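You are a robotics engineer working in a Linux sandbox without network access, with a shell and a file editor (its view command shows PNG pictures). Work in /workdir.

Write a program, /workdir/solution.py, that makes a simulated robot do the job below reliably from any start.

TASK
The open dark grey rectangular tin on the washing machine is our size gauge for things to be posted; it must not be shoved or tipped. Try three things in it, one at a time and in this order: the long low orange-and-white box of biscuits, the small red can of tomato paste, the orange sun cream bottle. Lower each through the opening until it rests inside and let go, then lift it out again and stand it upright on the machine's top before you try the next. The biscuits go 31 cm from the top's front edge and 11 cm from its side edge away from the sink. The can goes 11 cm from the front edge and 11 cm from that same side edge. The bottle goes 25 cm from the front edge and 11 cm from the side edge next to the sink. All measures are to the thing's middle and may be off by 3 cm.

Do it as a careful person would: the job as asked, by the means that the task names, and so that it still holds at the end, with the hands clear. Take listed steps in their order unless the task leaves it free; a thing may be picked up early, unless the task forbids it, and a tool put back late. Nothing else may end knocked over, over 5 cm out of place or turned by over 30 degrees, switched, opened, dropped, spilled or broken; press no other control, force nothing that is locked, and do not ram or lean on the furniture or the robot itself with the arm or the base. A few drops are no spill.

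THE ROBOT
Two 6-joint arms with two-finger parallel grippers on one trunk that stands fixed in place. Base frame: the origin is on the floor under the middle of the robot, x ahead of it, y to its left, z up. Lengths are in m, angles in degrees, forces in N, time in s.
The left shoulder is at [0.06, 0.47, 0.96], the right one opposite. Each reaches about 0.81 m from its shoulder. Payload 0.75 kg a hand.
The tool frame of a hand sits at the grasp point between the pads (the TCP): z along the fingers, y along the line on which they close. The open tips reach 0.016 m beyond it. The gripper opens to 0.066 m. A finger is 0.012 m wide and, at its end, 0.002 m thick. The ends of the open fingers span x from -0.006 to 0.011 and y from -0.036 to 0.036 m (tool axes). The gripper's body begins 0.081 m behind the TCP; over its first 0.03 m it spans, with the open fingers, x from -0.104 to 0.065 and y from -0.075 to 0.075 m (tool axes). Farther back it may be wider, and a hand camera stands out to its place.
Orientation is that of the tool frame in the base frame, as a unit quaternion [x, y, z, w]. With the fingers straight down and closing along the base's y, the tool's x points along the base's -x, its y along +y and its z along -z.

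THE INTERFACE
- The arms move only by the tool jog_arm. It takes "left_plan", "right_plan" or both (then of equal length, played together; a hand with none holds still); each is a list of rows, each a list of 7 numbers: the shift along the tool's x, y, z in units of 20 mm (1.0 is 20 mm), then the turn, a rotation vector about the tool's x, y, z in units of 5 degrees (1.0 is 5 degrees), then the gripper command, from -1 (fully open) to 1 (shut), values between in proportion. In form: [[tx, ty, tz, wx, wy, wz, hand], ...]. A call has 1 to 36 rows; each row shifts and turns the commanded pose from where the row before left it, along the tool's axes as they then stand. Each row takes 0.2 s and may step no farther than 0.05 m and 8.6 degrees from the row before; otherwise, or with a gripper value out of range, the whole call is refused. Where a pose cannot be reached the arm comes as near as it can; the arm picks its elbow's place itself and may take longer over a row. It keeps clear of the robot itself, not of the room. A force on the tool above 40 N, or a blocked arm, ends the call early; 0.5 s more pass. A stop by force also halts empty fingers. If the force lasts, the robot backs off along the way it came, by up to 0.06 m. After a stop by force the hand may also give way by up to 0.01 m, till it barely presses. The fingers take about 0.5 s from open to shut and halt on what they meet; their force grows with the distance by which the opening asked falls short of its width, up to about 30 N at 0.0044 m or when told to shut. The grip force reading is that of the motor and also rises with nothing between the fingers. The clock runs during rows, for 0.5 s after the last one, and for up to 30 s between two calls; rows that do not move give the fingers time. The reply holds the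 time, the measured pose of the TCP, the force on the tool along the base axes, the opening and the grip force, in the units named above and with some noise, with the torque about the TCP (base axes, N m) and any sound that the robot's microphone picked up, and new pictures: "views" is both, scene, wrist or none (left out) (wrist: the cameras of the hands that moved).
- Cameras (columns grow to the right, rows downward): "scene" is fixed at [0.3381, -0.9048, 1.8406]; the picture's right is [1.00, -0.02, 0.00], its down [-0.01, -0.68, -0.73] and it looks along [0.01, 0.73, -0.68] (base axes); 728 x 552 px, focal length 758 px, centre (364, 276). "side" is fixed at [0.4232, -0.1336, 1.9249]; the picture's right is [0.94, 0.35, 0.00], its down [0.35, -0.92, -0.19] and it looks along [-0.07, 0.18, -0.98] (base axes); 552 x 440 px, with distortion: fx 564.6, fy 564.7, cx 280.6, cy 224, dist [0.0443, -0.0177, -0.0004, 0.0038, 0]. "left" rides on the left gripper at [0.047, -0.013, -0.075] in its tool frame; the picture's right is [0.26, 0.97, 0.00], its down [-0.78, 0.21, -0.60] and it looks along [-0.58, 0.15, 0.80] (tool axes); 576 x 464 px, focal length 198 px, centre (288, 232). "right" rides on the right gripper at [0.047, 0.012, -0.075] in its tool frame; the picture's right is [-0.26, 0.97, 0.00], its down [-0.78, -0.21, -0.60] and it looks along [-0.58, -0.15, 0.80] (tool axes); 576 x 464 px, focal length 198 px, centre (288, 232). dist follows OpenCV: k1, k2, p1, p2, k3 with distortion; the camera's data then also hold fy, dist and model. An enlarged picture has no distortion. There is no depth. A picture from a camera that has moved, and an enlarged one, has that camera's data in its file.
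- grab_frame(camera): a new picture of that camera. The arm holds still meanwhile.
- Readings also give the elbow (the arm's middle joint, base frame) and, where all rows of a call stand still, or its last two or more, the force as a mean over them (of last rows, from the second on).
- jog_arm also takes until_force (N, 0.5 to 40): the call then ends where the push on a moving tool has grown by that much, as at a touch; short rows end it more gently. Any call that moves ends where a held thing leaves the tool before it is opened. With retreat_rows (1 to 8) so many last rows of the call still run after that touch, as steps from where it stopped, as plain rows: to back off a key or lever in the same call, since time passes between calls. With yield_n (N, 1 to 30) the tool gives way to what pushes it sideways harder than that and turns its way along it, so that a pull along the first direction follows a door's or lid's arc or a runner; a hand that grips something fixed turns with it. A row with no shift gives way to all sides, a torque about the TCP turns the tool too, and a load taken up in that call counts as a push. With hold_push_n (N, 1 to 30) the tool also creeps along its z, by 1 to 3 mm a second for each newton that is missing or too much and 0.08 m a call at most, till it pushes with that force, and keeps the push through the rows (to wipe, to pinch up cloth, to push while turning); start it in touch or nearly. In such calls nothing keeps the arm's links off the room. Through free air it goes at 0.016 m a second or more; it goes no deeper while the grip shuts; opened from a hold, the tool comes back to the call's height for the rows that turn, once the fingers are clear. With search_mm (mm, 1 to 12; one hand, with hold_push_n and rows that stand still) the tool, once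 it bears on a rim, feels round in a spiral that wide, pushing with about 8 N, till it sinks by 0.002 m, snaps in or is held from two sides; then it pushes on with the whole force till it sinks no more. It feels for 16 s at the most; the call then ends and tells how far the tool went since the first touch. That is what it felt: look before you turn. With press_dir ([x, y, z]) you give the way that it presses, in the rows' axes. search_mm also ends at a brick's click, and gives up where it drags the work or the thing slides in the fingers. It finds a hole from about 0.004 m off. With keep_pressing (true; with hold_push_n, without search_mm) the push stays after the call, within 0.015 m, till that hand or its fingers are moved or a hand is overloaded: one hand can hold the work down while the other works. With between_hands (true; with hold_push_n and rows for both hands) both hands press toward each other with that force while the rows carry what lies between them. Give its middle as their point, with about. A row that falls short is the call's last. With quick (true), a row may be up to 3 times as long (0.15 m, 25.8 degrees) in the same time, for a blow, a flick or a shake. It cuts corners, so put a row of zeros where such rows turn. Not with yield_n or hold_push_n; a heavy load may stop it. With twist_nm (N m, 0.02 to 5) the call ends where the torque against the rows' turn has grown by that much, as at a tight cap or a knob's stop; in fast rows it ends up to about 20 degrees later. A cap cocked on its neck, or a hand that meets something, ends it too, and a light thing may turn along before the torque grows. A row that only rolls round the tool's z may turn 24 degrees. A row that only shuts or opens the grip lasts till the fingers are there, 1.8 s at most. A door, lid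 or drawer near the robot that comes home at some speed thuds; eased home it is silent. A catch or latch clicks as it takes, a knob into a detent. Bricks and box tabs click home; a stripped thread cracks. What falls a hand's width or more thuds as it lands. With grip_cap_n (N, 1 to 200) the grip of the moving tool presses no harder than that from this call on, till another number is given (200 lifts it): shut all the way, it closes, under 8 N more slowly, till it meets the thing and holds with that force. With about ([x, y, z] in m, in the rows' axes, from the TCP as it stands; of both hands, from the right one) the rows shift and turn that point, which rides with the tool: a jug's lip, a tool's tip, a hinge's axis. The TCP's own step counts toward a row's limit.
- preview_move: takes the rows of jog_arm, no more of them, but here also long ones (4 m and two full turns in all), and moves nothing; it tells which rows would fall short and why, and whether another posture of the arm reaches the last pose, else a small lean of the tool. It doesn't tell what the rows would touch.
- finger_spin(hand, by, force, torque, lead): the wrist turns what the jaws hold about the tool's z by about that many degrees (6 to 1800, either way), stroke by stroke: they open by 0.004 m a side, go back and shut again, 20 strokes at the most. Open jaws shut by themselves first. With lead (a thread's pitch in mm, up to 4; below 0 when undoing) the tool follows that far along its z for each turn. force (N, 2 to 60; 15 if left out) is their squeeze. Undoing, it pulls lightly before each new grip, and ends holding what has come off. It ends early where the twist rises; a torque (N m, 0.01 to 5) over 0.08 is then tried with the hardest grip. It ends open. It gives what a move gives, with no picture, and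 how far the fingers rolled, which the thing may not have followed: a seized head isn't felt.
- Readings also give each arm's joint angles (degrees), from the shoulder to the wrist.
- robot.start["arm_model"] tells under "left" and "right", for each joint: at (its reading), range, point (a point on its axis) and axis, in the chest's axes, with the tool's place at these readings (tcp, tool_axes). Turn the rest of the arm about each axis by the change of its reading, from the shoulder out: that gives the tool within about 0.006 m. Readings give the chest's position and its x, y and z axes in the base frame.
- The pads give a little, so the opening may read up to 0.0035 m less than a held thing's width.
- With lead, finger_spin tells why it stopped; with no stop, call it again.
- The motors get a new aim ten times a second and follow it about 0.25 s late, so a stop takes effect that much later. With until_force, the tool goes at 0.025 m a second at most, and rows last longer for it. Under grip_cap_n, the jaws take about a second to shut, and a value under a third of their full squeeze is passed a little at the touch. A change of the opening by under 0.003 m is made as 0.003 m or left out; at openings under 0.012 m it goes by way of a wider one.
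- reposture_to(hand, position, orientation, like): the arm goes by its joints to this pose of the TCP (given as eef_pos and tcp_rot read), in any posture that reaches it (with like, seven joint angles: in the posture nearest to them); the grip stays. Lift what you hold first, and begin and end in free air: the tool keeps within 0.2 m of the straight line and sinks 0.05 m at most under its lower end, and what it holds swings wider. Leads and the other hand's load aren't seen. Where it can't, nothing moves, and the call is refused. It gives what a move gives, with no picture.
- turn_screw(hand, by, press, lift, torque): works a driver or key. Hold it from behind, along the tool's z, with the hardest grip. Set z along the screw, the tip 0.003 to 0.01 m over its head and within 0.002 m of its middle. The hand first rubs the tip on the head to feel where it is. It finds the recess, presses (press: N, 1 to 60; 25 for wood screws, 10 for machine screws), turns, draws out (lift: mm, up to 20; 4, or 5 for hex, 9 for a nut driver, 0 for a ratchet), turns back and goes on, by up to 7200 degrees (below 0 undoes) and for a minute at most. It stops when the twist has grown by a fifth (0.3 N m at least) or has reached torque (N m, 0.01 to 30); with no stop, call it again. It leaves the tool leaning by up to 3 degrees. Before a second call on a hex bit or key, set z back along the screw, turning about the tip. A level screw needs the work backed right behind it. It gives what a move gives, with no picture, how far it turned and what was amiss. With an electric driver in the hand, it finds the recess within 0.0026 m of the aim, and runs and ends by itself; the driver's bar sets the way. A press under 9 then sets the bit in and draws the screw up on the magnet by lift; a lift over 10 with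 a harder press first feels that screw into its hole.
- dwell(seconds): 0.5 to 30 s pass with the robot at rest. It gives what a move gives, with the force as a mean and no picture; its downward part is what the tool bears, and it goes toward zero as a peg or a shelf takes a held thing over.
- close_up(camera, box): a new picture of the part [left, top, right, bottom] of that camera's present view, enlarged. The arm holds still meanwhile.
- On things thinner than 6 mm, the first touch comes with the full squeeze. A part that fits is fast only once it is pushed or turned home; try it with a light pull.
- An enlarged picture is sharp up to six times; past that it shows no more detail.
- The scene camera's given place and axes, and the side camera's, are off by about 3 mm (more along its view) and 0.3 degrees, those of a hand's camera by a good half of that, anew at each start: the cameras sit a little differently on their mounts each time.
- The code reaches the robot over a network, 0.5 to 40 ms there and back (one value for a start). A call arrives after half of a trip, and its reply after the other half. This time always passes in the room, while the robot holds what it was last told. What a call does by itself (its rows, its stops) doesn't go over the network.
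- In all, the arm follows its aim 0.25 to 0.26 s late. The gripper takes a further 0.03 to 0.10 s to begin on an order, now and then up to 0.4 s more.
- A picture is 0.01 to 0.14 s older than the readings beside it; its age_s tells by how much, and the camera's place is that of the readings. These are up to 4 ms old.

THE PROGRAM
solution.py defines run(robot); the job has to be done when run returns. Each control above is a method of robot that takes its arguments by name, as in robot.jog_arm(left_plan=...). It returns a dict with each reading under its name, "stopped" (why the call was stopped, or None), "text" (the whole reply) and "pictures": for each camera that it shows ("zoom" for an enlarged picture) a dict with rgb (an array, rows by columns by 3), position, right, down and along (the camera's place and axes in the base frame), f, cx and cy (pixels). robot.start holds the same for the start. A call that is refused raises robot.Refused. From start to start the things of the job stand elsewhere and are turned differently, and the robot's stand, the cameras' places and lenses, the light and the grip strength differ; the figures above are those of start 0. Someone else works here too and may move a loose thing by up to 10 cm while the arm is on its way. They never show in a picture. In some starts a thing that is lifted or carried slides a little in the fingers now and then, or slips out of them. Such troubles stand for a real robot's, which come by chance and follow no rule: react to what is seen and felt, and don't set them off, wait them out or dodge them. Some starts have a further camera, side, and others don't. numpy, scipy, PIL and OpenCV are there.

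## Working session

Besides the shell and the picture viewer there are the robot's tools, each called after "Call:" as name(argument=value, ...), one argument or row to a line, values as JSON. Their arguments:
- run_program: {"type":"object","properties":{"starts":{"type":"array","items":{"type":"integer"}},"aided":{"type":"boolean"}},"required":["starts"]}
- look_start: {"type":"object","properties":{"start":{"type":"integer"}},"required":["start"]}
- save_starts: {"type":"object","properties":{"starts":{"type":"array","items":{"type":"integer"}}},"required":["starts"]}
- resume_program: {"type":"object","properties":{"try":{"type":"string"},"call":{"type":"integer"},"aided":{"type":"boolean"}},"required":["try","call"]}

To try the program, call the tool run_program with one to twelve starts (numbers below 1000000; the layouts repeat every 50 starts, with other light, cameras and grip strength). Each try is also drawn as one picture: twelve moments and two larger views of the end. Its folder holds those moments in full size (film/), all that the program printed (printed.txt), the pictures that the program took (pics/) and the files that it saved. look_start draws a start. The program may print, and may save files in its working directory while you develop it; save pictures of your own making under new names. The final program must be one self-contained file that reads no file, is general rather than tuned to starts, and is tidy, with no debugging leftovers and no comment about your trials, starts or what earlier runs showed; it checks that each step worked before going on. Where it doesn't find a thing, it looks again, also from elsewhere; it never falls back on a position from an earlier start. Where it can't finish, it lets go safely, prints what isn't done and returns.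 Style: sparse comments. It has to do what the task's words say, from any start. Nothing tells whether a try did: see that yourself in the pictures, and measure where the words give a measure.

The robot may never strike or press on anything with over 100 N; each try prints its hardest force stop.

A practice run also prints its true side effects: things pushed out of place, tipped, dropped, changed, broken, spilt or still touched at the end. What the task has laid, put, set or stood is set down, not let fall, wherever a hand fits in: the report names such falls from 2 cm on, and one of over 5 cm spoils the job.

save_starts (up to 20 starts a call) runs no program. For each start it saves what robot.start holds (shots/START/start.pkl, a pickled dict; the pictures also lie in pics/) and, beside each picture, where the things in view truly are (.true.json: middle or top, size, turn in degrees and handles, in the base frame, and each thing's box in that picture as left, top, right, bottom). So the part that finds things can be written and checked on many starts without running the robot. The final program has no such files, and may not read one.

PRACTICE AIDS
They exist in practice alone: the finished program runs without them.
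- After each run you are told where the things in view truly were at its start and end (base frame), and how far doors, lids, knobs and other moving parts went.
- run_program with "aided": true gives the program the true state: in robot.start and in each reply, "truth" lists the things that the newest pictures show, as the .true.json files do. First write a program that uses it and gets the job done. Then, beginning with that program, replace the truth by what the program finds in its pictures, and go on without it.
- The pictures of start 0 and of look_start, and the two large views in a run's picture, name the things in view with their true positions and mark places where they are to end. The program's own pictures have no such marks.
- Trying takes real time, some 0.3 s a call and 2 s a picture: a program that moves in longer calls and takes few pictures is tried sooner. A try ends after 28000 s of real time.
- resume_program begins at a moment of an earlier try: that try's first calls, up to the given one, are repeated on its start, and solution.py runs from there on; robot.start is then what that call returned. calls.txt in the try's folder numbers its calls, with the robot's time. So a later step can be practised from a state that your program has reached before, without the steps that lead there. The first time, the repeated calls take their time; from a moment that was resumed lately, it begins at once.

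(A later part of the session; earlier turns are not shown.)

Call:
run_program(
  starts=[31,32,33,34,35,36,37,38,39],
  aided=true,
)

```text
start 31: the program ran to its end; ended at 468 s after 502 calls; force stops 5, the hardest at 40 N; side effects: none; picture: runs/027_start31/film.png
truly, at the start (base frame, m): box of biscuits middle [0.451, 0.278, 0.857], turned -90.0 degrees; dark box top [0.409, 0.024, 0.824], turned 87.0 degrees; washer top top [0.504, 0.074, 0.82], turned 180.0 degrees; tin middle [0.553, -0.104, 0.855], turned -149.0 degrees; sun cream bottle middle [0.321, -0.119, 0.895], turned 172.0 degrees; biscuit tin middle [0.409, 0.024, 0.87], turned 87.0 degrees; washing machine soap drawer middle [0.323, 0.252, 0.714], slid to 0.0 (shut 0.0, open 0.15); washing machine programme dial middle [0.248, 0.059, 0.724], turned to 0.0 degrees (shut 0.0, open 315.0); washing machine no-spin key middle [0.258, -0.094, 0.695], slid to -0.0 (shut 0.0, open 0.003); washing machine cold wash key middle [0.258, -0.058, 0.695], slid to -0.0 (shut 0.0, open 0.003); washing machine start key middle [0.258, -0.13, 0.695], slid to -0.0 (shut 0.0, open 0.003)
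truly, at the end (base frame, m): box of biscuits middle [0.573, 0.254, 0.857], turned -7.0 degrees; dark box top [0.409, 0.024, 0.824], turned 87.0 degrees; washer top top [0.504, 0.074, 0.82], turned 180.0 degrees; tin middle [0.376, 0.256, 0.855], turned 157.0 degrees; sun cream bottle middle [0.509, -0.109, 0.895], turned 159.0 degrees
truly, parts that move: washing machine soap drawer slides from 0 (shut) to 150 (open) mm: 0 at the start, 0 to 0 on the way, 0 at the end; washing machine programme dial turns from 0 (shut) to 315 (open) degrees: 0 at the start, 0 to 0 on the way, 0 at the end; washing machine no-spin key slides from 0 (shut) to 3 (open) mm: -0 at the start, -0 to -0 on the way, -0 at the end; washing machine cold wash key slides from 0 (shut) to 3 (open) mm: -0 at the start, -0 to -0 on the way, -0 at the end; washing machine start key slides from 0 (shut) to 3 (open) mm: -0 at the start, -0 to -0 on the way, -0 at the end; drinking water tap lever turns from 0 (shut) to 80 (open) degrees: 0 at the start, 0 to 0 on the way, 0 at the end; washer water valve turns from 0 (shut) to 90 (open) degrees: 90 at the start, 90 to 90 on the way, 90 at the end
All three were tried in the tin and stand at their places.

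start 32: the program ran to its end; ended at 436 s after 491 calls; force stops 5, the hardest at 40 N; side effects: none; picture: runs/027_start32/film.png
truly, at the start (base frame, m): box of biscuits middle [0.447, 0.194, 0.857], turned -90.0 degrees; dark box top [0.4, -0.017, 0.824], turned 68.0 degrees; washer top top [0.504, 0.024, 0.82], turned 180.0 degrees; tin middle [0.539, -0.196, 0.855], turned 33.0 degrees; sun cream bottle middle [0.298, -0.223, 0.895], turned 20.0 degrees; biscuit tin middle [0.4, -0.017, 0.87], turned 68.0 degrees; washing machine programme dial middle [0.248, 0.009, 0.724], turned to 0.0 degrees (shut 0.0, open 315.0); washing machine cold wash key middle [0.258, -0.108, 0.695], slid to -0.0 (shut 0.0, open 0.003); washing machine no-spin key middle [0.258, -0.144, 0.695], slid to -0.0 (shut 0.0, open 0.003); washing machine start key middle [0.258, -0.18, 0.695], slid to -0.0 (shut 0.0, open 0.003); washing machine power key middle [0.258, -0.216, 0.695], slid to -0.0 (shut 0.0, open 0.003); washing machine soap drawer middle [0.323, 0.202, 0.714], slid to 0.0 (shut 0.0, open 0.15)
truly, at the end (base frame, m): box of biscuits middle [0.574, 0.206, 0.857], turned -30.0 degrees; dark box top [0.4, -0.017, 0.824], turned 68.0 degrees; washer top top [0.504, 0.024, 0.82], turned 180.0 degrees; tin middle [0.375, 0.204, 0.855], turned -63.0 degrees; sun cream bottle middle [0.51, -0.157, 0.895], turned -34.0 degrees; biscuit tin middle [0.4, -0.017, 0.87], turned 68.0 degrees
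truly, parts that move: washing machine programme dial turns from 0 (shut) to 315 (open) degrees: 0 at the start, 0 to 0 on the way, 0 at the end; washing machine cold wash key slides from 0 (shut) to 3 (open) mm: -0 at the start, -0 to -0 on the way, -0 at the end; washing machine no-spin key slides from 0 (shut) to 3 (open) mm: -0 at the start, -0 to -0 on the way, -0 at the end; washing machine start key slides from 0 (shut) to 3 (open) mm: -0 at the start, -0 to -0 on the way, -0 at the end; washing machine power key slides from 0 (shut) to 3 (open) mm: -0 at the start, -0 to -0 on the way, -0 at the end; washing machine soap drawer slides from 0 (shut) to 150 (open) mm: 0 at the start, 0 to 0 on the way, 0 at the end; drinking water tap lever turns from 0 (shut) to 80 (open) degrees: 0 at the start, 0 to 0 on the way, 0 at the end
All three were tried in the tin and stand at their places.

start 33: the program ran to its end; ended at 663 s after 674 calls; force stops 13, the hardest at 40 N; side effects: none; picture: runs/027_start33/film.png
truly, at the start (base frame, m): box of biscuits middle [0.372, 0.218, 0.857], turned -90.0 degrees; dark box top [0.51, -0.013, 0.824], turned 167.0 degrees; washer top top [0.554, 0.024, 0.82], turned 180.0 degrees; tin middle [0.452, -0.168, 0.855], turned -5.0 degrees; sun cream bottle middle [0.345, -0.214, 0.895], turned -162.0 degrees; biscuit tin middle [0.51, -0.013, 0.87], turned 167.0 degrees; washing machine programme dial middle [0.298, 0.009, 0.724], turned to 0.0 degrees (shut 0.0, open 315.0); washing machine soap drawer middle [0.373, 0.202, 0.714], slid to 0.0 (shut 0.0, open 0.15); washing machine cold wash key middle [0.308, -0.108, 0.695], slid to -0.0 (shut 0.0, open 0.003); washing machine no-spin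 key middle [0.308, -0.144, 0.695], slid to -0.0 (shut 0.0, open 0.003); washing machine start key middle [0.308, -0.18, 0.695], slid to -0.0 (shut 0.0, open 0.003); washing machine power key middle [0.308, -0.216, 0.695], slid to -0.0 (shut 0.0, open 0.003)
truly, at the end (base frame, m): box of biscuits middle [0.626, 0.204, 0.857], turned -28.0 degrees; dark box top [0.505, -0.012, 0.824], turned 165.0 degrees; washer top top [0.554, 0.024, 0.82], turned 180.0 degrees; tin middle [0.425, 0.204, 0.855], turned -165.0 degrees; sun cream bottle middle [0.56, -0.157, 0.895], turned -120.0 degrees
truly, parts that move: washing machine programme dial turns from 0 (shut) to 315 (open) degrees: 0 at the start, 0 to 0 on the way, 0 at the end; washing machine soap drawer slides from 0 (shut) to 150 (open) mm: 0 at the start, 0 to 0 on the way, 0 at the end; washing machine cold wash key slides from 0 (shut) to 3 (open) mm: -0 at the start, -0 to -0 on the way, -0 at the end; washing machine no-spin key slides from 0 (shut) to 3 (open) mm: -0 at the start, -0 to -0 on the way, -0 at the end; washing machine start key slides from 0 (shut) to 3 (open) mm: -0 at the start, -0 to -0 on the way, -0 at the end; washing machine power key slides from 0 (shut) to 3 (open) mm: -0 at the start, -0 to -0 on the way, -0 at the end; drinking water tap lever turns from 0 (shut) to 80 (open) degrees: 0 at the start, 0 to 0 on the way, 0 at the end
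Starting afresh with the can: the can slipped out of the fingers.
Starting afresh with the can: the can slipped out of the fingers.
All three were tried in the tin and stand at their places.

start 34: the program ran to its end; ended at 521 s after 568 calls; force stops 0; side effects: none; picture: runs/027_start34/film.png
truly, at the start (base frame, m): box of biscuits middle [0.373, 0.114, 0.857], turned -90.0 degrees; dark box top [0.504, 0.034, 0.824], turned -99.0 degrees; washer top top [0.504, 0.074, 0.82], turned -180.0 degrees; tin middle [0.504, -0.18, 0.855], turned -168.0 degrees; sun cream bottle middle [0.323, -0.176, 0.895], turned 158.0 degrees; biscuit tin middle [0.504, 0.034, 0.87], turned -99.0 degrees; washing machine programme dial middle [0.248, 0.059, 0.724], turned to 0.0 degrees (shut 0.0, open 315.0); washing machine soap drawer middle [0.323, 0.252, 0.714], slid to 0.0 (shut 0.0, open 0.15); washing machine cold wash key middle [0.258, -0.058, 0.695], slid to -0.0 (shut 0.0, open 0.003); washing machine no-spin key middle [0.258, -0.094, 0.695], slid to -0.0 (shut 0.0, open 0.003); washing machine power key middle [0.258, -0.166, 0.695], slid to -0.0 (shut 0.0, open 0.003)
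truly, at the end (base frame, m): box of biscuits middle [0.574, 0.251, 0.857], turned -22.0 degrees; dark box top [0.504, 0.034, 0.824], turned -99.0 degrees; washer top top [0.504, 0.074, 0.82], turned -180.0 degrees; tin middle [0.375, 0.253, 0.855], turned 44.0 degrees; sun cream bottle middle [0.512, -0.106, 0.895], turned -115.0 degrees
truly, parts that move: washing machine programme dial turns from 0 (shut) to 315 (open) degrees: 0 at the start, 0 to 0 on the way, 0 at the end; washing machine soap drawer slides from 0 (shut) to 150 (open) mm: 0 at the start, 0 to 0 on the way, 0 at the end; washing machine cold wash key slides from 0 (shut) to 3 (open) mm: -0 at the start, -0 to -0 on the way, -0 at the end; washing machine no-spin key slides from 0 (shut) to 3 (open) mm: -0 at the start, -0 to -0 on the way, -0 at the end; washing machine power key slides from 0 (shut) to 3 (open) mm: -0 at the start, -0 to -0 on the way, -0 at the end; drinking water tap lever turns from 0 (shut) to 80 (open) degrees: 0 at the start, 0 to 0 on the way, 0 at the end; washing machine start key slides from 0 (shut) to 3 (open) mm: -0 at the start, -0 to -0 on the way, -0 at the end; washer water valve turns from 0 (shut) to 90 (open) degrees: 90 at the start, 90 to 90 on the way, 90 at the end
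All three were tried in the tin and stand at their places.

start 35: the program ran to its end; ended at 493 s after 570 calls; force stops 0; side effects: none; picture: runs/027_start35/film.png
truly, at the start (base frame, m): box of biscuits middle [0.479, 0.198, 0.857], turned -90.0 degrees; dark box top [0.44, -0.053, 0.824], turned -179.0 degrees; washer top top [0.504, 0.024, 0.82], turned 180.0 degrees; tin middle [0.585, -0.117, 0.855], turned -79.0 degrees; sun cream bottle middle [0.296, -0.151, 0.895], turned 9.0 degrees; biscuit tin middle [0.44, -0.053, 0.87], turned -179.0 degrees; washing machine programme dial middle [0.248, 0.009, 0.724], turned to 0.0 degrees (shut 0.0, open 315.0); washing machine cold wash key middle [0.258, -0.108, 0.695], slid to -0.0 (shut 0.0, open 0.003); washing machine no-spin key middle [0.258, -0.144, 0.695], slid to -0.0 (shut 0.0, open 0.003); washing machine start key middle [0.258, -0.18, 0.695], slid to -0.0 (shut 0.0, open 0.003); washing machine power key middle [0.258, -0.216, 0.695], slid to -0.0 (shut 0.0, open 0.003); washing machine soap drawer middle [0.323, 0.202, 0.714], slid to 0.0 (shut 0.0, open 0.15)
truly, at the end (base frame, m): box of biscuits middle [0.574, 0.208, 0.857], turned -27.0 degrees; dark box top [0.436, -0.053, 0.824], turned 180.0 degrees; washer top top [0.504, 0.024, 0.82], turned 180.0 degrees; tin middle [0.376, 0.208, 0.855], turned 16.0 degrees; sun cream bottle middle [0.512, -0.156, 0.895], turned 17.0 degrees
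truly, parts that move: washing machine programme dial turns from 0 (shut) to 315 (open) degrees: 0 at the start, 0 to 0 on the way, 0 at the end; washing machine cold wash key slides from 0 (shut) to 3 (open) mm: -0 at the start, -0 to -0 on the way, -0 at the end; washing machine no-spin key slides from 0 (shut) to 3 (open) mm: -0 at the start, -0 to -0 on the way, -0 at the end; washing machine start key slides from 0 (shut) to 3 (open) mm: -0 at the start, -0 to -0 on the way, -0 at the end; washing machine power key slides from 0 (shut) to 3 (open) mm: -0 at the start, -0 to -0 on the way, -0 at the end; washing machine soap drawer slides from 0 (shut) to 150 (open) mm: 0 at the start, 0 to 0 on the way, 0 at the end; drinking water tap lever turns from 0 (shut) to 80 (open) degrees: 0 at the start, 0 to 0 on the way, 0 at the end
All three were tried in the tin and stand at their places.

start 36: the program ran to its end; ended at 410 s after 495 calls; force stops 3, the hardest at 40 N; side effects: none; picture: runs/027_start36/film.png
truly, at the start (base frame, m): box of biscuits middle [0.318, 0.144, 0.857], turned -90.0 degrees; dark box top [0.469, 0.026, 0.824], turned -153.0 degrees; washer top top [0.504, 0.024, 0.82], turned -180.0 degrees; tin middle [0.293, -0.122, 0.855], turned -168.0 degrees; sun cream bottle middle [0.301, -0.201, 0.895], turned -20.0 degrees; biscuit tin middle [0.469, 0.026, 0.87], turned -153.0 degrees; washing machine soap drawer middle [0.323, 0.202, 0.714], slid to 0.0 (shut 0.0, open 0.15); washing machine programme dial middle [0.248, 0.01, 0.724], turned to 0.0 degrees (shut 0.0, open 315.0); washing machine cold wash key middle [0.258, -0.107, 0.695], slid to -0.0 (shut 0.0, open 0.003); washing machine no-spin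 key middle [0.258, -0.144, 0.695], slid to -0.0 (shut 0.0, open 0.003); washing machine start key middle [0.258, -0.179, 0.695], slid to -0.0 (shut 0.0, open 0.003); box of cocoa middle [0.639, 0.02, 0.877], turned -180.0 degrees; washing machine power key middle [0.258, -0.216, 0.695], slid to -0.0 (shut 0.0, open 0.003)
truly, at the end (base frame, m): box of biscuits middle [0.573, 0.204, 0.857], turned -1.0 degrees; dark box top [0.47, 0.025, 0.824], turned -153.0 degrees; washer top top [0.504, 0.024, 0.82], turned -180.0 degrees; tin middle [0.375, 0.205, 0.855], turned -137.0 degrees; sun cream bottle middle [0.514, -0.152, 0.895], turned 0.0 degrees
truly, parts that move: washing machine soap drawer slides from 0 (shut) to 150 (open) mm: 0 at the start, 0 to 0 on the way, 0 at the end; washing machine programme dial turns from 0 (shut) to 315 (open) degrees: 0 at the start, 0 to 0 on the way, 0 at the end; washing machine cold wash key slides from 0 (shut) to 3 (open) mm: -0 at the start, -0 to -0 on the way, -0 at the end; washing machine no-spin key slides from 0 (shut) to 3 (open) mm: -0 at the start, -0 to -0 on the way, -0 at the end; washing machine start key slides from 0 (shut) to 3 (open) mm: -0 at the start, -0 to -0 on the way, -0 at the end; washing machine power key slides from 0 (shut) to 3 (open) mm: -0 at the start, -0 to -0 on the way, -0 at the end; washer water valve turns from 0 (shut) to 90 (open) degrees: 90 at the start, 90 to 90 on the way, 90 at the end; drinking water tap lever turns from 0 (shut) to 80 (open) degrees: 0 at the start, 0 to 0 on the way, 0 at the end
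All three were tried in the tin and stand at their places.

start 37: the program ran to its end; ended at 487 s after 501 calls; force stops 0; side effects: none; picture: runs/027_start37/film.png
truly, at the start (base frame, m): box of biscuits middle [0.406, 0.324, 0.857], turned -90.0 degrees; dark box top [0.439, 0.063, 0.824], turned -2.0 degrees; washer top top [0.504, 0.124, 0.82], turned 180.0 degrees; tin middle [0.575, -0.039, 0.855], turned -114.0 degrees; sun cream bottle middle [0.348, -0.063, 0.895], turned -93.0 degrees; biscuit tin middle [0.439, 0.063, 0.87], turned -2.0 degrees; washing machine programme dial middle [0.248, 0.109, 0.724], turned to 0.0 degrees (shut 0.0, open 315.0); washing machine no-spin key middle [0.258, -0.044, 0.695], slid to -0.0 (shut 0.0, open 0.003); washing machine soap drawer middle [0.323, 0.302, 0.714], slid to 0.0 (shut 0.0, open 0.15); washing machine cold wash key middle [0.258, -0.008, 0.695], slid to -0.0 (shut 0.0, open 0.003); washing machine start key middle [0.258, -0.08, 0.695], slid to -0.0 (shut 0.0, open 0.003); washing machine power key middle [0.258, -0.116, 0.695], slid to -0.0 (shut 0.0, open 0.003); drinking water tap lever middle [0.535, -0.37, 0.926], turned to 0.0 degrees (shut 0.0, open 80.0)
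truly, at the end (base frame, m): box of biscuits middle [0.572, 0.306, 0.857], turned -29.0 degrees; dark box top [0.439, 0.063, 0.824], turned -2.0 degrees; washer top top [0.504, 0.124, 0.82], turned 180.0 degrees; tin middle [0.376, 0.306, 0.855], turned -85.0 degrees; sun cream bottle middle [0.513, -0.053, 0.895], turned -98.0 degrees
truly, parts that move: washing machine programme dial turns from 0 (shut) to 315 (open) degrees: 0 at the start, 0 to 0 on the way, 0 at the end; washing machine no-spin key slides from 0 (shut) to 3 (open) mm: -0 at the start, -0 to -0 on the way, -0 at the end; washing machine soap drawer slides from 0 (shut) to 150 (open) mm: 0 at the start, 0 to 0 on the way, 0 at the end; washing machine cold wash key slides from 0 (shut) to 3 (open) mm: -0 at the start, -0 to -0 on the way, -0 at the end; washing machine start key slides from 0 (shut) to 3 (open) mm: -0 at the start, -0 to -0 on the way, -0 at the end; washing machine power key slides from 0 (shut) to 3 (open) mm: -0 at the start, -0 to -0 on the way, -0 at the end; drinking water tap lever turns from 0 (shut) to 80 (open) degrees: 0 at the start, 0 to 0 on the way, 0 at the end
All three were tried in the tin and stand at their places.

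start 38: the program ran to its end; ended at 529 s after 565 calls; force stops 0; side effects: none; picture: runs/027_start38/film.png
truly, at the start (base frame, m): box of biscuits middle [0.42, 0.268, 0.857], turned -90.0 degrees; dark box top [0.416, 0.073, 0.824], turned 19.0 degrees; washer top top [0.504, 0.074, 0.82], turned 180.0 degrees; tin middle [0.579, -0.142, 0.855], turned -67.0 degrees; sun cream bottle middle [0.341, -0.166, 0.895], turned 120.0 degrees; biscuit tin middle [0.416, 0.073, 0.87], turned 19.0 degrees; washing machine programme dial middle [0.248, 0.059, 0.724], turned to 0.0 degrees (shut 0.0, open 315.0); washing machine cold wash key middle [0.258, -0.058, 0.695], slid to -0.0 (shut 0.0, open 0.003); washing machine start key middle [0.258, -0.13, 0.695], slid to -0.0 (shut 0.0, open 0.003); washing machine power key middle [0.258, -0.166, 0.695], slid to -0.0 (shut 0.0, open 0.003); washing machine soap drawer middle [0.323, 0.252, 0.714], slid to 0.0 (shut 0.0, open 0.15)
truly, at the end (base frame, m): box of biscuits middle [0.573, 0.248, 0.857], turned 2.0 degrees; dark box top [0.416, 0.072, 0.824], turned 19.0 degrees; washer top top [0.504, 0.074, 0.82], turned 180.0 degrees; tin middle [0.374, 0.254, 0.855], turned 101.0 degrees; sun cream bottle middle [0.512, -0.104, 0.895], turned 99.0 degrees; biscuit tin middle [0.416, 0.072, 0.87], turned 19.0 degrees
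truly, parts that move: washing machine programme dial turns from 0 (shut) to 315 (open) degrees: 0 at the start, 0 to 0 on the way, 0 at the end; washing machine cold wash key slides from 0 (shut) to 3 (open) mm: -0 at the start, -0 to -0 on the way, -0 at the end; washing machine start key slides from 0 (shut) to 3 (open) mm: -0 at the start, -0 to -0 on the way, -0 at the end; washing machine power key slides from 0 (shut) to 3 (open) mm: -0 at the start, -0 to -0 on the way, -0 at the end; washing machine soap drawer slides from 0 (shut) to 150 (open) mm: 0 at the start, 0 to 0 on the way, 0 at the end; washer water valve turns from 0 (shut) to 90 (open) degrees: 90 at the start, 90 to 90 on the way, 90 at the end; drinking water tap lever turns from 0 (shut) to 80 (open) degrees: 0 at the start, 0 to 0 on the way, 0 at the end
All three were tried in the tin and stand at their places.

start 39: the program ran to its end; ended at 467 s after 498 calls; force stops 0; side effects: none; picture: runs/027_start39/film.png
truly, at the start (base frame, m): box of biscuits middle [0.341, 0.249, 0.857], turned -90.0 degrees; dark box top [0.389, 0.007, 0.824], turned -170.0 degrees; washer top top [0.504, 0.074, 0.82], turned 180.0 degrees; tin middle [0.508, -0.174, 0.855], turned -125.0 degrees; sun cream bottle middle [0.287, -0.122, 0.895], turned 34.0 degrees; biscuit tin middle [0.389, 0.007, 0.87], turned -170.0 degrees; washing machine programme dial middle [0.248, 0.059, 0.724], turned to 0.0 degrees (shut 0.0, open 315.0); washing machine no-spin key middle [0.258, -0.094, 0.695], slid to -0.0 (shut 0.0, open 0.003); washing machine cold wash key middle [0.258, -0.058, 0.695], slid to -0.0 (shut 0.0, open 0.003); washing machine start key middle [0.258, -0.13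, 0.695], slid to -0.0 (shut 0.0, open 0.003); washing machine power key middle [0.258, -0.166, 0.695], slid to -0.0 (shut 0.0, open 0.003); washing machine soap drawer middle [0.323, 0.252, 0.714], slid to 0.0 (shut 0.0, open 0.15)
truly, at the end (base frame, m): box of biscuits middle [0.573, 0.254, 0.857], turned -58.0 degrees; dark box top [0.389, 0.007, 0.824], turned -170.0 degrees; washer top top [0.504, 0.074, 0.82], turned 180.0 degrees; tin middle [0.375, 0.254, 0.855], turned 94.0 degrees; sun cream bottle middle [0.508, -0.105, 0.895], turned 16.0 degrees
truly, parts that move: washing machine programme dial turns from 0 (shut) to 315 (open) degrees: 0 at the start, 0 to 0 on the way, 0 at the end; washing machine no-spin key slides from 0 (shut) to 3 (open) mm: -0 at the start, -0 to -0 on the way, -0 at the end; washing machine cold wash key slides from 0 (shut) to 3 (open) mm: -0 at the start, -0 to -0 on the way, -0 at the end; washing machine start key slides from 0 (shut) to 3 (open) mm: -0 at the start, -0 to -0 on the way, -0 at the end; washing machine power key slides from 0 (shut) to 3 (open) mm: -0 at the start, -0 to -0 on the way, -0 at the end; washing machine soap drawer slides from 0 (shut) to 150 (open) mm: 0 at the start, 0 to 0 on the way, 0 at the end; drinking water tap lever turns from 0 (shut) to 80 (open) degrees: 0 at the start, 0 to 0 on the way, 0 at the end
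All three were tried in the tin and stand at their places.
```

```bash
cd /workdir && python3 summ.py 027 && ls runs/027_start35/ runs/027_start35/film
```

```text
== 027_start31 stops 4 lean err [2.9 2.6 2.6] xy 5.6 bis>tL12 bis>gL13 can>tR6 can>gL2 bot>tR3 bot>gR3
== 027_start32 stops 3 lean err [1.9 1.8 1.8] xy 3.4 bis>tL14 bis>gL14 can>tR2 can>gL2 bot>tR3 bot>gR3
== 027_start33 stops 12 lean err [2.8 2.5 1.9] xy 4.3 bis>tL20 bis>gL21 can>tR9 can>tR10 can>hR9 can>hR14 can>gL1 bot>tR4 bot>gR3
   tin moved by look 16: ([0.507, -0.013, 0.87], 166.0)
   tin moved by look 17: ([0.505, -0.012, 0.87], 165.0)
SAY c209 Starting afresh with the can: the can slipped out of the fingers. (look 24)
SAY c336 Starting afresh with the can: the can slipped out of the fingers. (look 41)
   FALLEN can in tin frame [ 25.8  -5.7 -10.7] axis [-4.8 26.7 96.3] true tilt 0 cpu 6
== 027_start34 stops 0 lean err [2.7 2.3 2. ] xy 4.1 bis>tL19 bis>gL21 can>hR2 can>tL5 can>gL5 bot>tR5 bot>gR4
== 027_start35 stops 0 lean err [3.8 3.1 3. ] xy 6.0 bis>tL25 bis>gL30 can>tR11 can>hR3 can>gL1 bot>tR3 bot>gR3
   tin moved by look 10: ([0.438, -0.053, 0.87], -179.0)
   tin moved by look 16: ([0.436, -0.053, 0.87], -180.0)
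== 027_start36 stops 2 lean err [4.  3.5 2.3] xy 3.5 bis>tL18 bis>gL18 can>tL7 can>gL3 bot>tR4 bot>gR3
== 027_start37 stops 0 lean err [2.6 2.4 2.2] xy 2.4 bis>tL12 bis>gL12 can>tR30 can>gL6 bot>tL3 bot>gR4
== 027_start38 stops 0 lean err [3.7 2.8 2.6] xy 5.0 bis>tL12 bis>gL12 can>hR6 can>tL3 can>gL1 bot>tL4 bot>gR4
== 027_start39 stops 0 lean err [1.9 1.6 1.4] xy 4.1 bis>tL12 bis>gL14 can>tR4 can>gL2 bot>tR3 bot>gR3
runs/027_start35/:
calls.txt
film
film.png
log.txt
looks.pkl
pics
printed.txt
solution.py

runs/027_start35/film:
00_0s.png
01_29s.png
02_61s.png
03_86s.png
04_107s.png
05_133s.png
06_176s.png
07_227s.png
08_283s.png
09_338s.png
10_417s.png
11_493s.png
```

View /workdir/runs/027_start35/film.png

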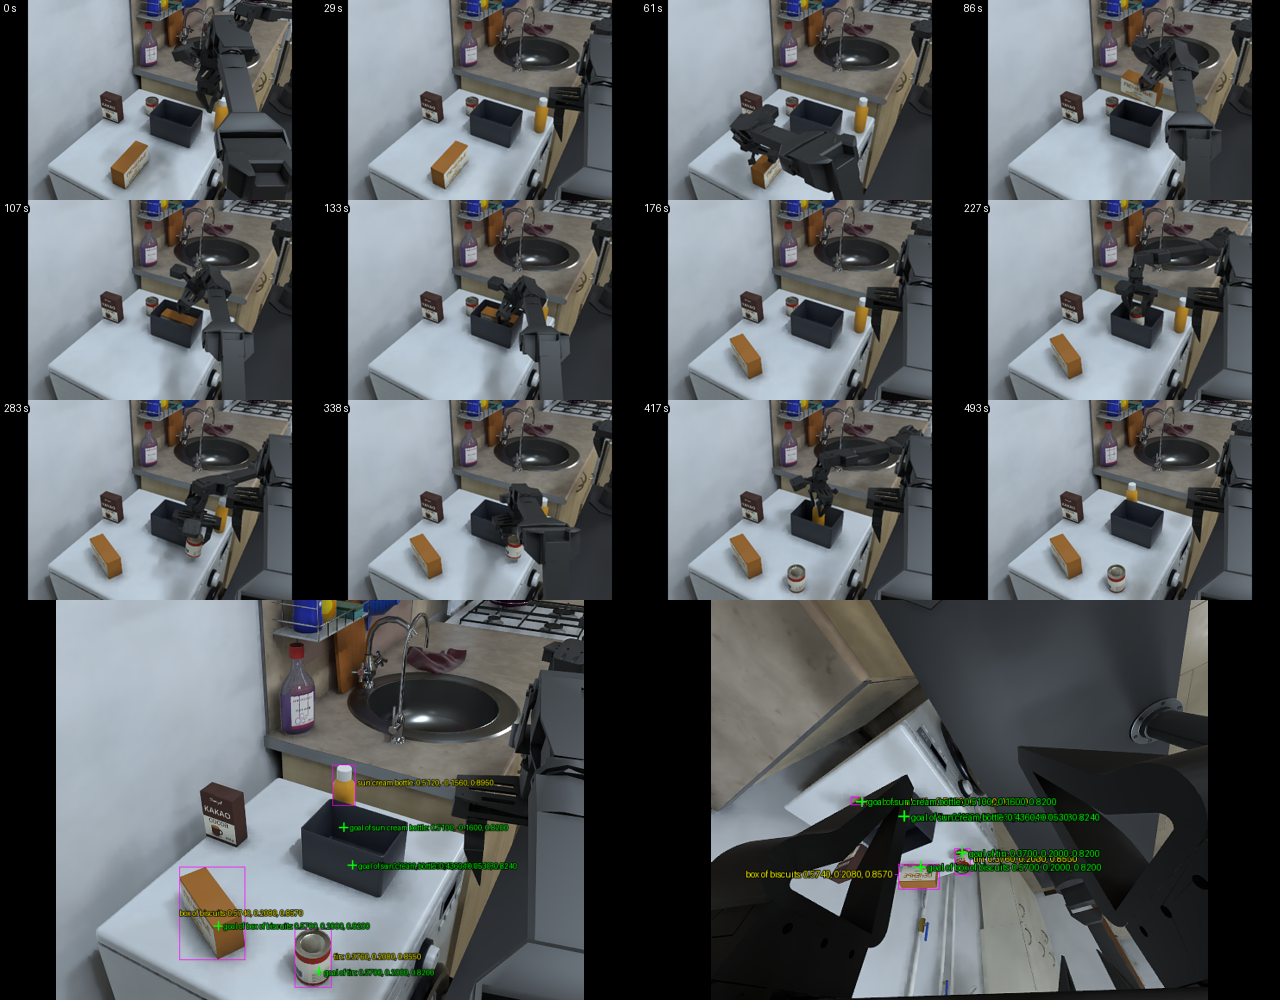

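```bash
cd /workdir && grep -n "LOOK \(7\|8\|9\|10\|11\|12\|13\|14\|15\|16\|17\) \|PLAN\|clear " runs/027_start35/log.txt | head -42 | cut -c1-260; echo; grep -n "LOOK \(9\|10\|11\|12\|13\|14\|15\|16\|17\|18\) \|PLAN\|clear " runs/027_start33/log.txt | sed -n 10,34p | cut -c1-260
```

```text
4:     clear 100.0 true tin [0.44, -0.053, 0.87] -179.0
7:     clear 100.0 true tin [0.44, -0.053, 0.87] -179.0
11:     clear 100.0 true tin [0.44, -0.053, 0.87] -179.0
12:PLAN c16 t38 biscuits tin left cost 25.2 roll -1 pitch 25 depth 14
17:     clear 27.3 true tin [0.44, -0.053, 0.87] -179.0
24:     clear -11.5 true tin [0.44, -0.053, 0.87] -179.0
31:     clear -32.4 true tin [0.44, -0.053, 0.87] -179.0
44:     clear -18.3 true tin [0.44, -0.053, 0.87] -179.0
46:LOOK 7 c54 t84.9 cpu 0.1 left [-6.4 -3.7 -0.9 -0.2  0.5 -0.5] 8/0.98  G[al 15 lev 24 roll 1.1 pitch 24.9] | top 15/0.97 | tin 15/0.95 e(3 7 -0 0.4d) | bis* 17/0.94 e(4 5 -1 -0.5d tilt 15/14) | can 10/0.75 e(3 9 0) | bot 0/0.00 e(3 7 -0) | coc 17/0.89 e(3 9 
47:     clear 100.0 true tin [0.44, -0.053, 0.87] -179.0
54:LOOK 8 c62 t89.5 cpu 0.1 left [-0.2 -0.3 -0.  -0.   0.   0.1] 8/0.99  G[al 15 lev 24 roll 1.4 pitch 24.9] | top 14/0.95 | tin 10/0.99 e(3 7 -0 0.5d) | bis* 18/0.95 e(3 5 -1 0.7d tilt 10/9) | can 10/0.75 e(3 9 0) | bot 0/0.00 e(3 7 -0) | coc 17/0.89 e(3 9 0 
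55:     clear 74.7 true tin [0.44, -0.053, 0.87] -179.0
62:LOOK 9 c70 t93.8 cpu 0.2 left [-0.4  0.4 -0.2 -0.1 -0.4  0.2] 12/0.96  G[al 15 lev 24 roll 1.4 pitch 24.9] | top 14/0.95 | tin 13/0.99 e(4 7 -0 0.5d) | bis* 14/0.92 e(3 7 -2 0.5d tilt 7/5) | can 11/0.76 e(3 9 0) | bot 0/0.00 e(3 7 -0) | coc 19/0.90 e(3 9 0 
63:     clear 29.3 true tin [0.439, -0.053, 0.87] -179.0
69:LOOK 10 c77 t97.6 cpu 0.1 left [-0.  -0.3  0.2 -0.   0.  -0. ] 12/0.91  G[al 15 lev 24 roll 0.1 pitch 24.8] | top 13/0.96 | tin 16/0.93 e(3 6 -0 0.5d) | bis* 12/0.85 e(4 6 -1 0.7d tilt 5/4) | can 11/0.77 e(3 9 0) | bot 0/0.00 e(3 7 -0) | coc 20/0.90 e(3 9 0
70:     clear 12.2 true tin [0.438, -0.053, 0.87] -179.0
78:LOOK 11 c86 t102.7 cpu 0.1 left [-0.2  0.1  0.2 -0.  -0.  -0. ] 9/0.86  G[al 15 lev 24 roll -0.2 pitch 26.8] | top 13/0.95 | tin 15/0.91 e(3 7 -0 0.5d) | bis* 10/0.87 e(4 6 -1 0.6d tilt 4/3) | can 11/0.77 e(3 9 0) | bot 0/0.00 e(3 7 -0) | coc 19/0.90 e(3 9 
79:     clear 0.2 true tin [0.438, -0.054, 0.87] -179.0
87:LOOK 12 c95 t108.2 cpu 0.1 left [ 0.6  0.3  0.3  0.  -0.1 -0.1] 19/0.96  | top 14/0.95 | tin 18/0.96 e(3 8 -0 0.2d) | bis 17/0.89 e(3 8 0 0.8d) | can 11/0.77 e(3 9 0) | bot 0/0.00 e(3 7 -0) | coc 21/0.90 e(3 9 0 0.2d)
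88:     clear 32.8 true tin [0.438, -0.054, 0.87] -179.0
89:PLAN c95 t108 biscuits goal left cost 29.8 roll -5 pitch 25 depth 16
92:LOOK 13 c101 t116.0 cpu 0.1 left [ 0.1 -0.   0.1 -0.  -0.  -0. ] 23/0.95  | top 15/0.96 | tin 20/0.96 e(3 8 -0 0.2d) | bis 19/0.88 e(3 8 0 0.7d) | can 12/0.74 e(3 9 0) | bot 0/0.00 e(3 7 -0) | coc 22/0.90 e(3 9 0 0.2d)
93:     clear 51.2 true tin [0.438, -0.054, 0.87] -179.0
101:LOOK 14 c110 t121.0 cpu 0.1 left [-0.3  0.3 -0.3  0.   0.   0. ] 16/0.97  | top 14/0.95 | tin 17/0.97 e(3 8 -0 0.2d) | bis 13/0.88 e(3 8 0 0.7d) | can 11/0.77 e(3 9 0) | bot 0/0.00 e(3 7 -0) | coc 20/0.90 e(4 9 0 0.2d)
102:     clear 12.1 true tin [0.438, -0.054, 0.87] -179.0
110:LOOK 15 c119 t126.4 cpu 0.1 left [-0.3  0.   0.2 -0.1  0.  -0. ] 11/0.97  | top 13/0.96 | tin 15/0.98 e(3 7 -0 0.3d) | bis 11/0.86 e(3 8 0 0.7d) | can 11/0.77 e(4 9 0) | bot 0/0.00 e(3 7 -0) | coc 20/0.90 e(4 9 0 0.2d)
111:     clear 5.4 true tin [0.438, -0.054, 0.87] -179.0
124:LOOK 16 c131 t135.6 cpu 0.1 left [-0.1 -0.3  0.3  0.   0.   0.1] 13/0.96  G[al 16 lev 24 roll -2.0 pitch 29.2] | top 14/0.96 | tin 16/0.96 e(4 7 -0 0.8d) | bis* 11/0.95 e(4 7 -1 0.3d tilt 5/6) | can 11/0.76 e(4 9 0) | bot 0/0.00 e(3 7 -0) | coc 20/0.90 e(4
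125:     clear 17.9 true tin [0.436, -0.053, 0.87] -180.0
132:LOOK 17 c139 t139.6 cpu 0.1 left [ 0.6 -0.4 -0.3  0.1  0.   0.2] 9/0.98  G[al 16 lev 23 roll -0.4 pitch 29.9] | top 14/0.95 | tin 10/0.99 e(3 6 -0 0.5d) | bis* 15/0.91 e(4 5 -1 1.1d tilt 9/8) | can 11/0.76 e(4 9 0) | bot 0/0.00 e(3 7 -0) | coc 18/0.89 e(4 
133:     clear 77.0 true tin [0.436, -0.053, 0.87] 180.0
136:     clear -1.2 true tin [0.436, -0.053, 0.87] 180.0
146:     clear -19.4 true tin [0.436, -0.053, 0.87] 180.0
157:     clear -47.3 true tin [0.436, -0.053, 0.87] 180.0
165:     clear -9.4 true tin [0.436, -0.053, 0.87] 180.0
166:PLAN c174 t168 can tin right cost 10.7 roll 5 pitch 15 depth 17
171:     clear 28.3 true tin [0.436, -0.053, 0.87] 180.0
179:     clear -22.7 true tin [0.436, -0.053, 0.87] 180.0
187:     clear -41.1 true tin [0.436, -0.053, 0.87] 180.0
200:     clear -26.3 true tin [0.436, -0.053, 0.87] 180.0
203:     clear 100.0 true tin [0.436, -0.053, 0.87] 180.0
212:     clear 75.8 true tin [0.436, -0.053, 0.87] 180.0

54:     clear 73.9 true tin [0.51, -0.013, 0.87] 167.0
61:LOOK 9 c70 t103.3 cpu 0.2 left [-0.5 -0.5 -0.9  0.  -0.2  0.1] 17/0.96  G[al 10 lev 21 roll -0.2 pitch 21.7] | top 19/0.99 | tin 18/0.96 e(-3 -1 0 -0.3d) | bis* 15/0.91 e(-3 0 -1 0.4d tilt 4/4) | can 8/0.90 e(-3 -2 -0) | bot 5/0.90 e(-3 -0 0) | coc 22/0.97 
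62:     clear 31.5 true tin [0.51, -0.013, 0.87] 167.0
68:LOOK 10 c77 t107.0 cpu 0.1 left [-0.   0.2  0.   0.1 -0.  -0. ] 13/0.97  G[al 10 lev 21 roll -0.7 pitch 21.4] | top 18/0.99 | tin 19/0.95 e(-3 -1 0 -0.2d) | bis* 12/0.92 e(-2 0 -0 0.6d tilt 2/2) | can 4/0.93 e(-2 -2 -0) | bot 5/0.89 e(-3 -0 0) | coc 22/0.99
69:     clear 11.4 true tin [0.51, -0.013, 0.87] 167.0
78:LOOK 11 c87 t112.8 cpu 0.1 left [-0.2 -0.2 -0.  -0.  -0.  -0. ] 9/0.94  G[al 10 lev 20 roll 1.9 pitch 22.6] | top 17/0.99 | tin 17/0.91 e(-3 -2 0 -0.1d) | bis* 11/0.95 e(-2 -2 -0 0.1d tilt 4/2) | can 3/0.91 e(-2 -2 -0) | bot 5/0.90 e(-3 -0 0) | coc 21/0.99 
79:     clear 3.5 true tin [0.51, -0.013, 0.87] 167.0
86:LOOK 12 c95 t118.4 cpu 0.1 left [ 0.5  0.2 -0.2 -0.1  0.  -0. ] 22/0.97  | top 19/0.98 | tin 23/0.94 e(-3 -2 0 -0.3d) | bis 18/0.92 e(-3 -1 0 0.1d) | can 8/0.93 e(-2 -2 -0) | bot 5/0.90 e(-3 -0 0) | coc 23/0.98 e(-2 -1 0 0.2d)
87:     clear 26.9 true tin [0.51, -0.013, 0.87] 167.0
88:PLAN c95 t118 biscuits goal left cost 20.7 roll -4 pitch 20 depth 16
91:LOOK 13 c101 t126.1 cpu 0.1 left [-0.2  0.3  0.3 -0.  -0.  -0.1] 26/0.93  | top 20/0.98 | tin 25/0.92 e(-3 -2 0 -0.2d) | bis 21/0.93 e(-3 -1 0 0.2d) | can 14/0.87 e(-3 -2 -0) | bot 5/0.91 e(-3 -0 0) | coc 23/0.97 e(-2 -1 0 0.0d)
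92:     clear 51.7 true tin [0.51, -0.013, 0.87] 167.0
100:LOOK 14 c110 t131.2 cpu 0.1 left [ 0.1 -0.3  0.3  0.  -0.  -0.1] 21/0.98  | top 18/0.99 | tin 22/0.94 e(-3 -2 0 -0.1d) | bis 15/0.90 e(-3 -1 0 0.1d) | can 8/0.96 e(-2 -2 -0) | bot 5/0.90 e(-3 -0 0) | coc 22/0.99 e(-2 -1 0 0.2d)
101:     clear 11.4 true tin [0.51, -0.013, 0.87] 167.0
107:LOOK 15 c117 t135.9 cpu 0.1 left [-0.  -0.  -0.1  0.1  0.1  0.1] 16/0.97  | top 18/0.98 | tin 20/0.95 e(-3 -2 0 -0.2d) | bis 13/0.95 e(-3 -1 0 0.1d) | can 6/0.95 e(-2 -2 0) | bot 5/0.87 e(-3 -0 0) | coc 22/0.99 e(-2 -1 0 0.2d)
108:     clear 8.6 true tin [0.51, -0.013, 0.87] 167.0
124:LOOK 16 c131 t146.5 cpu 0.1 left [-0.1  0.  -0.1  0.   0.   0. ] 18/0.97  G[al 15 lev 22 roll -3.6 pitch 26.7] | top 18/0.98 | tin 21/0.93 e(-3 -1 0 0.2d) | bis* 13/0.93 e(-2 -0 -0 0.0d tilt 6/7) | can 7/0.96 e(-2 -2 0) | bot 5/0.90 e(-3 -0 0) | coc 22/0.9
125:     clear 17.4 true tin [0.507, -0.013, 0.87] 166.0
150:LOOK 17 c151 t161.9 cpu 0.2 left [0.1 0.2 0.2 0.  0.  0.1] 13/0.95  G[al 15 lev 22 roll -3.2 pitch 27.7] | top 20/0.99 | tin 17/0.93 e(-3 -2 0 0.5d) | bis* 20/0.93 e(-2 -0 -0 -0.2d tilt 5/6) | can 9/0.89 e(-3 -2 0) | bot 6/0.86 e(-3 -0 0) | coc 20/0.97 e(-
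151:     clear 77.6 true tin [0.505, -0.012, 0.87] 165.0
157:LOOK 18 c158 t175.5 cpu 0.2 left [-0.  -1.4 -0.9  0.3  0.   0.2] 9/0.96  G[al 15 lev 22 roll -2.8 pitch 28.2] | top 19/0.99 | tin 19/0.97 e(-3 -1 0 0.4d) | bis* 18/0.92 e(-3 -1 0 0.2d tilt 4/4) | can 10/0.90 e(-3 -1 -0) | bot 13/0.82 e(-4 -0 0) | coc 9/0.9
158:     clear -19.4 true tin [0.505, -0.012, 0.87] 165.0
163:     clear -20.7 true tin [0.505, -0.012, 0.87] 165.0
172:     clear -50.9 true tin [0.505, -0.012, 0.87] 165.0
180:     clear -9.5 true tin [0.505, -0.012, 0.87] 165.0
```

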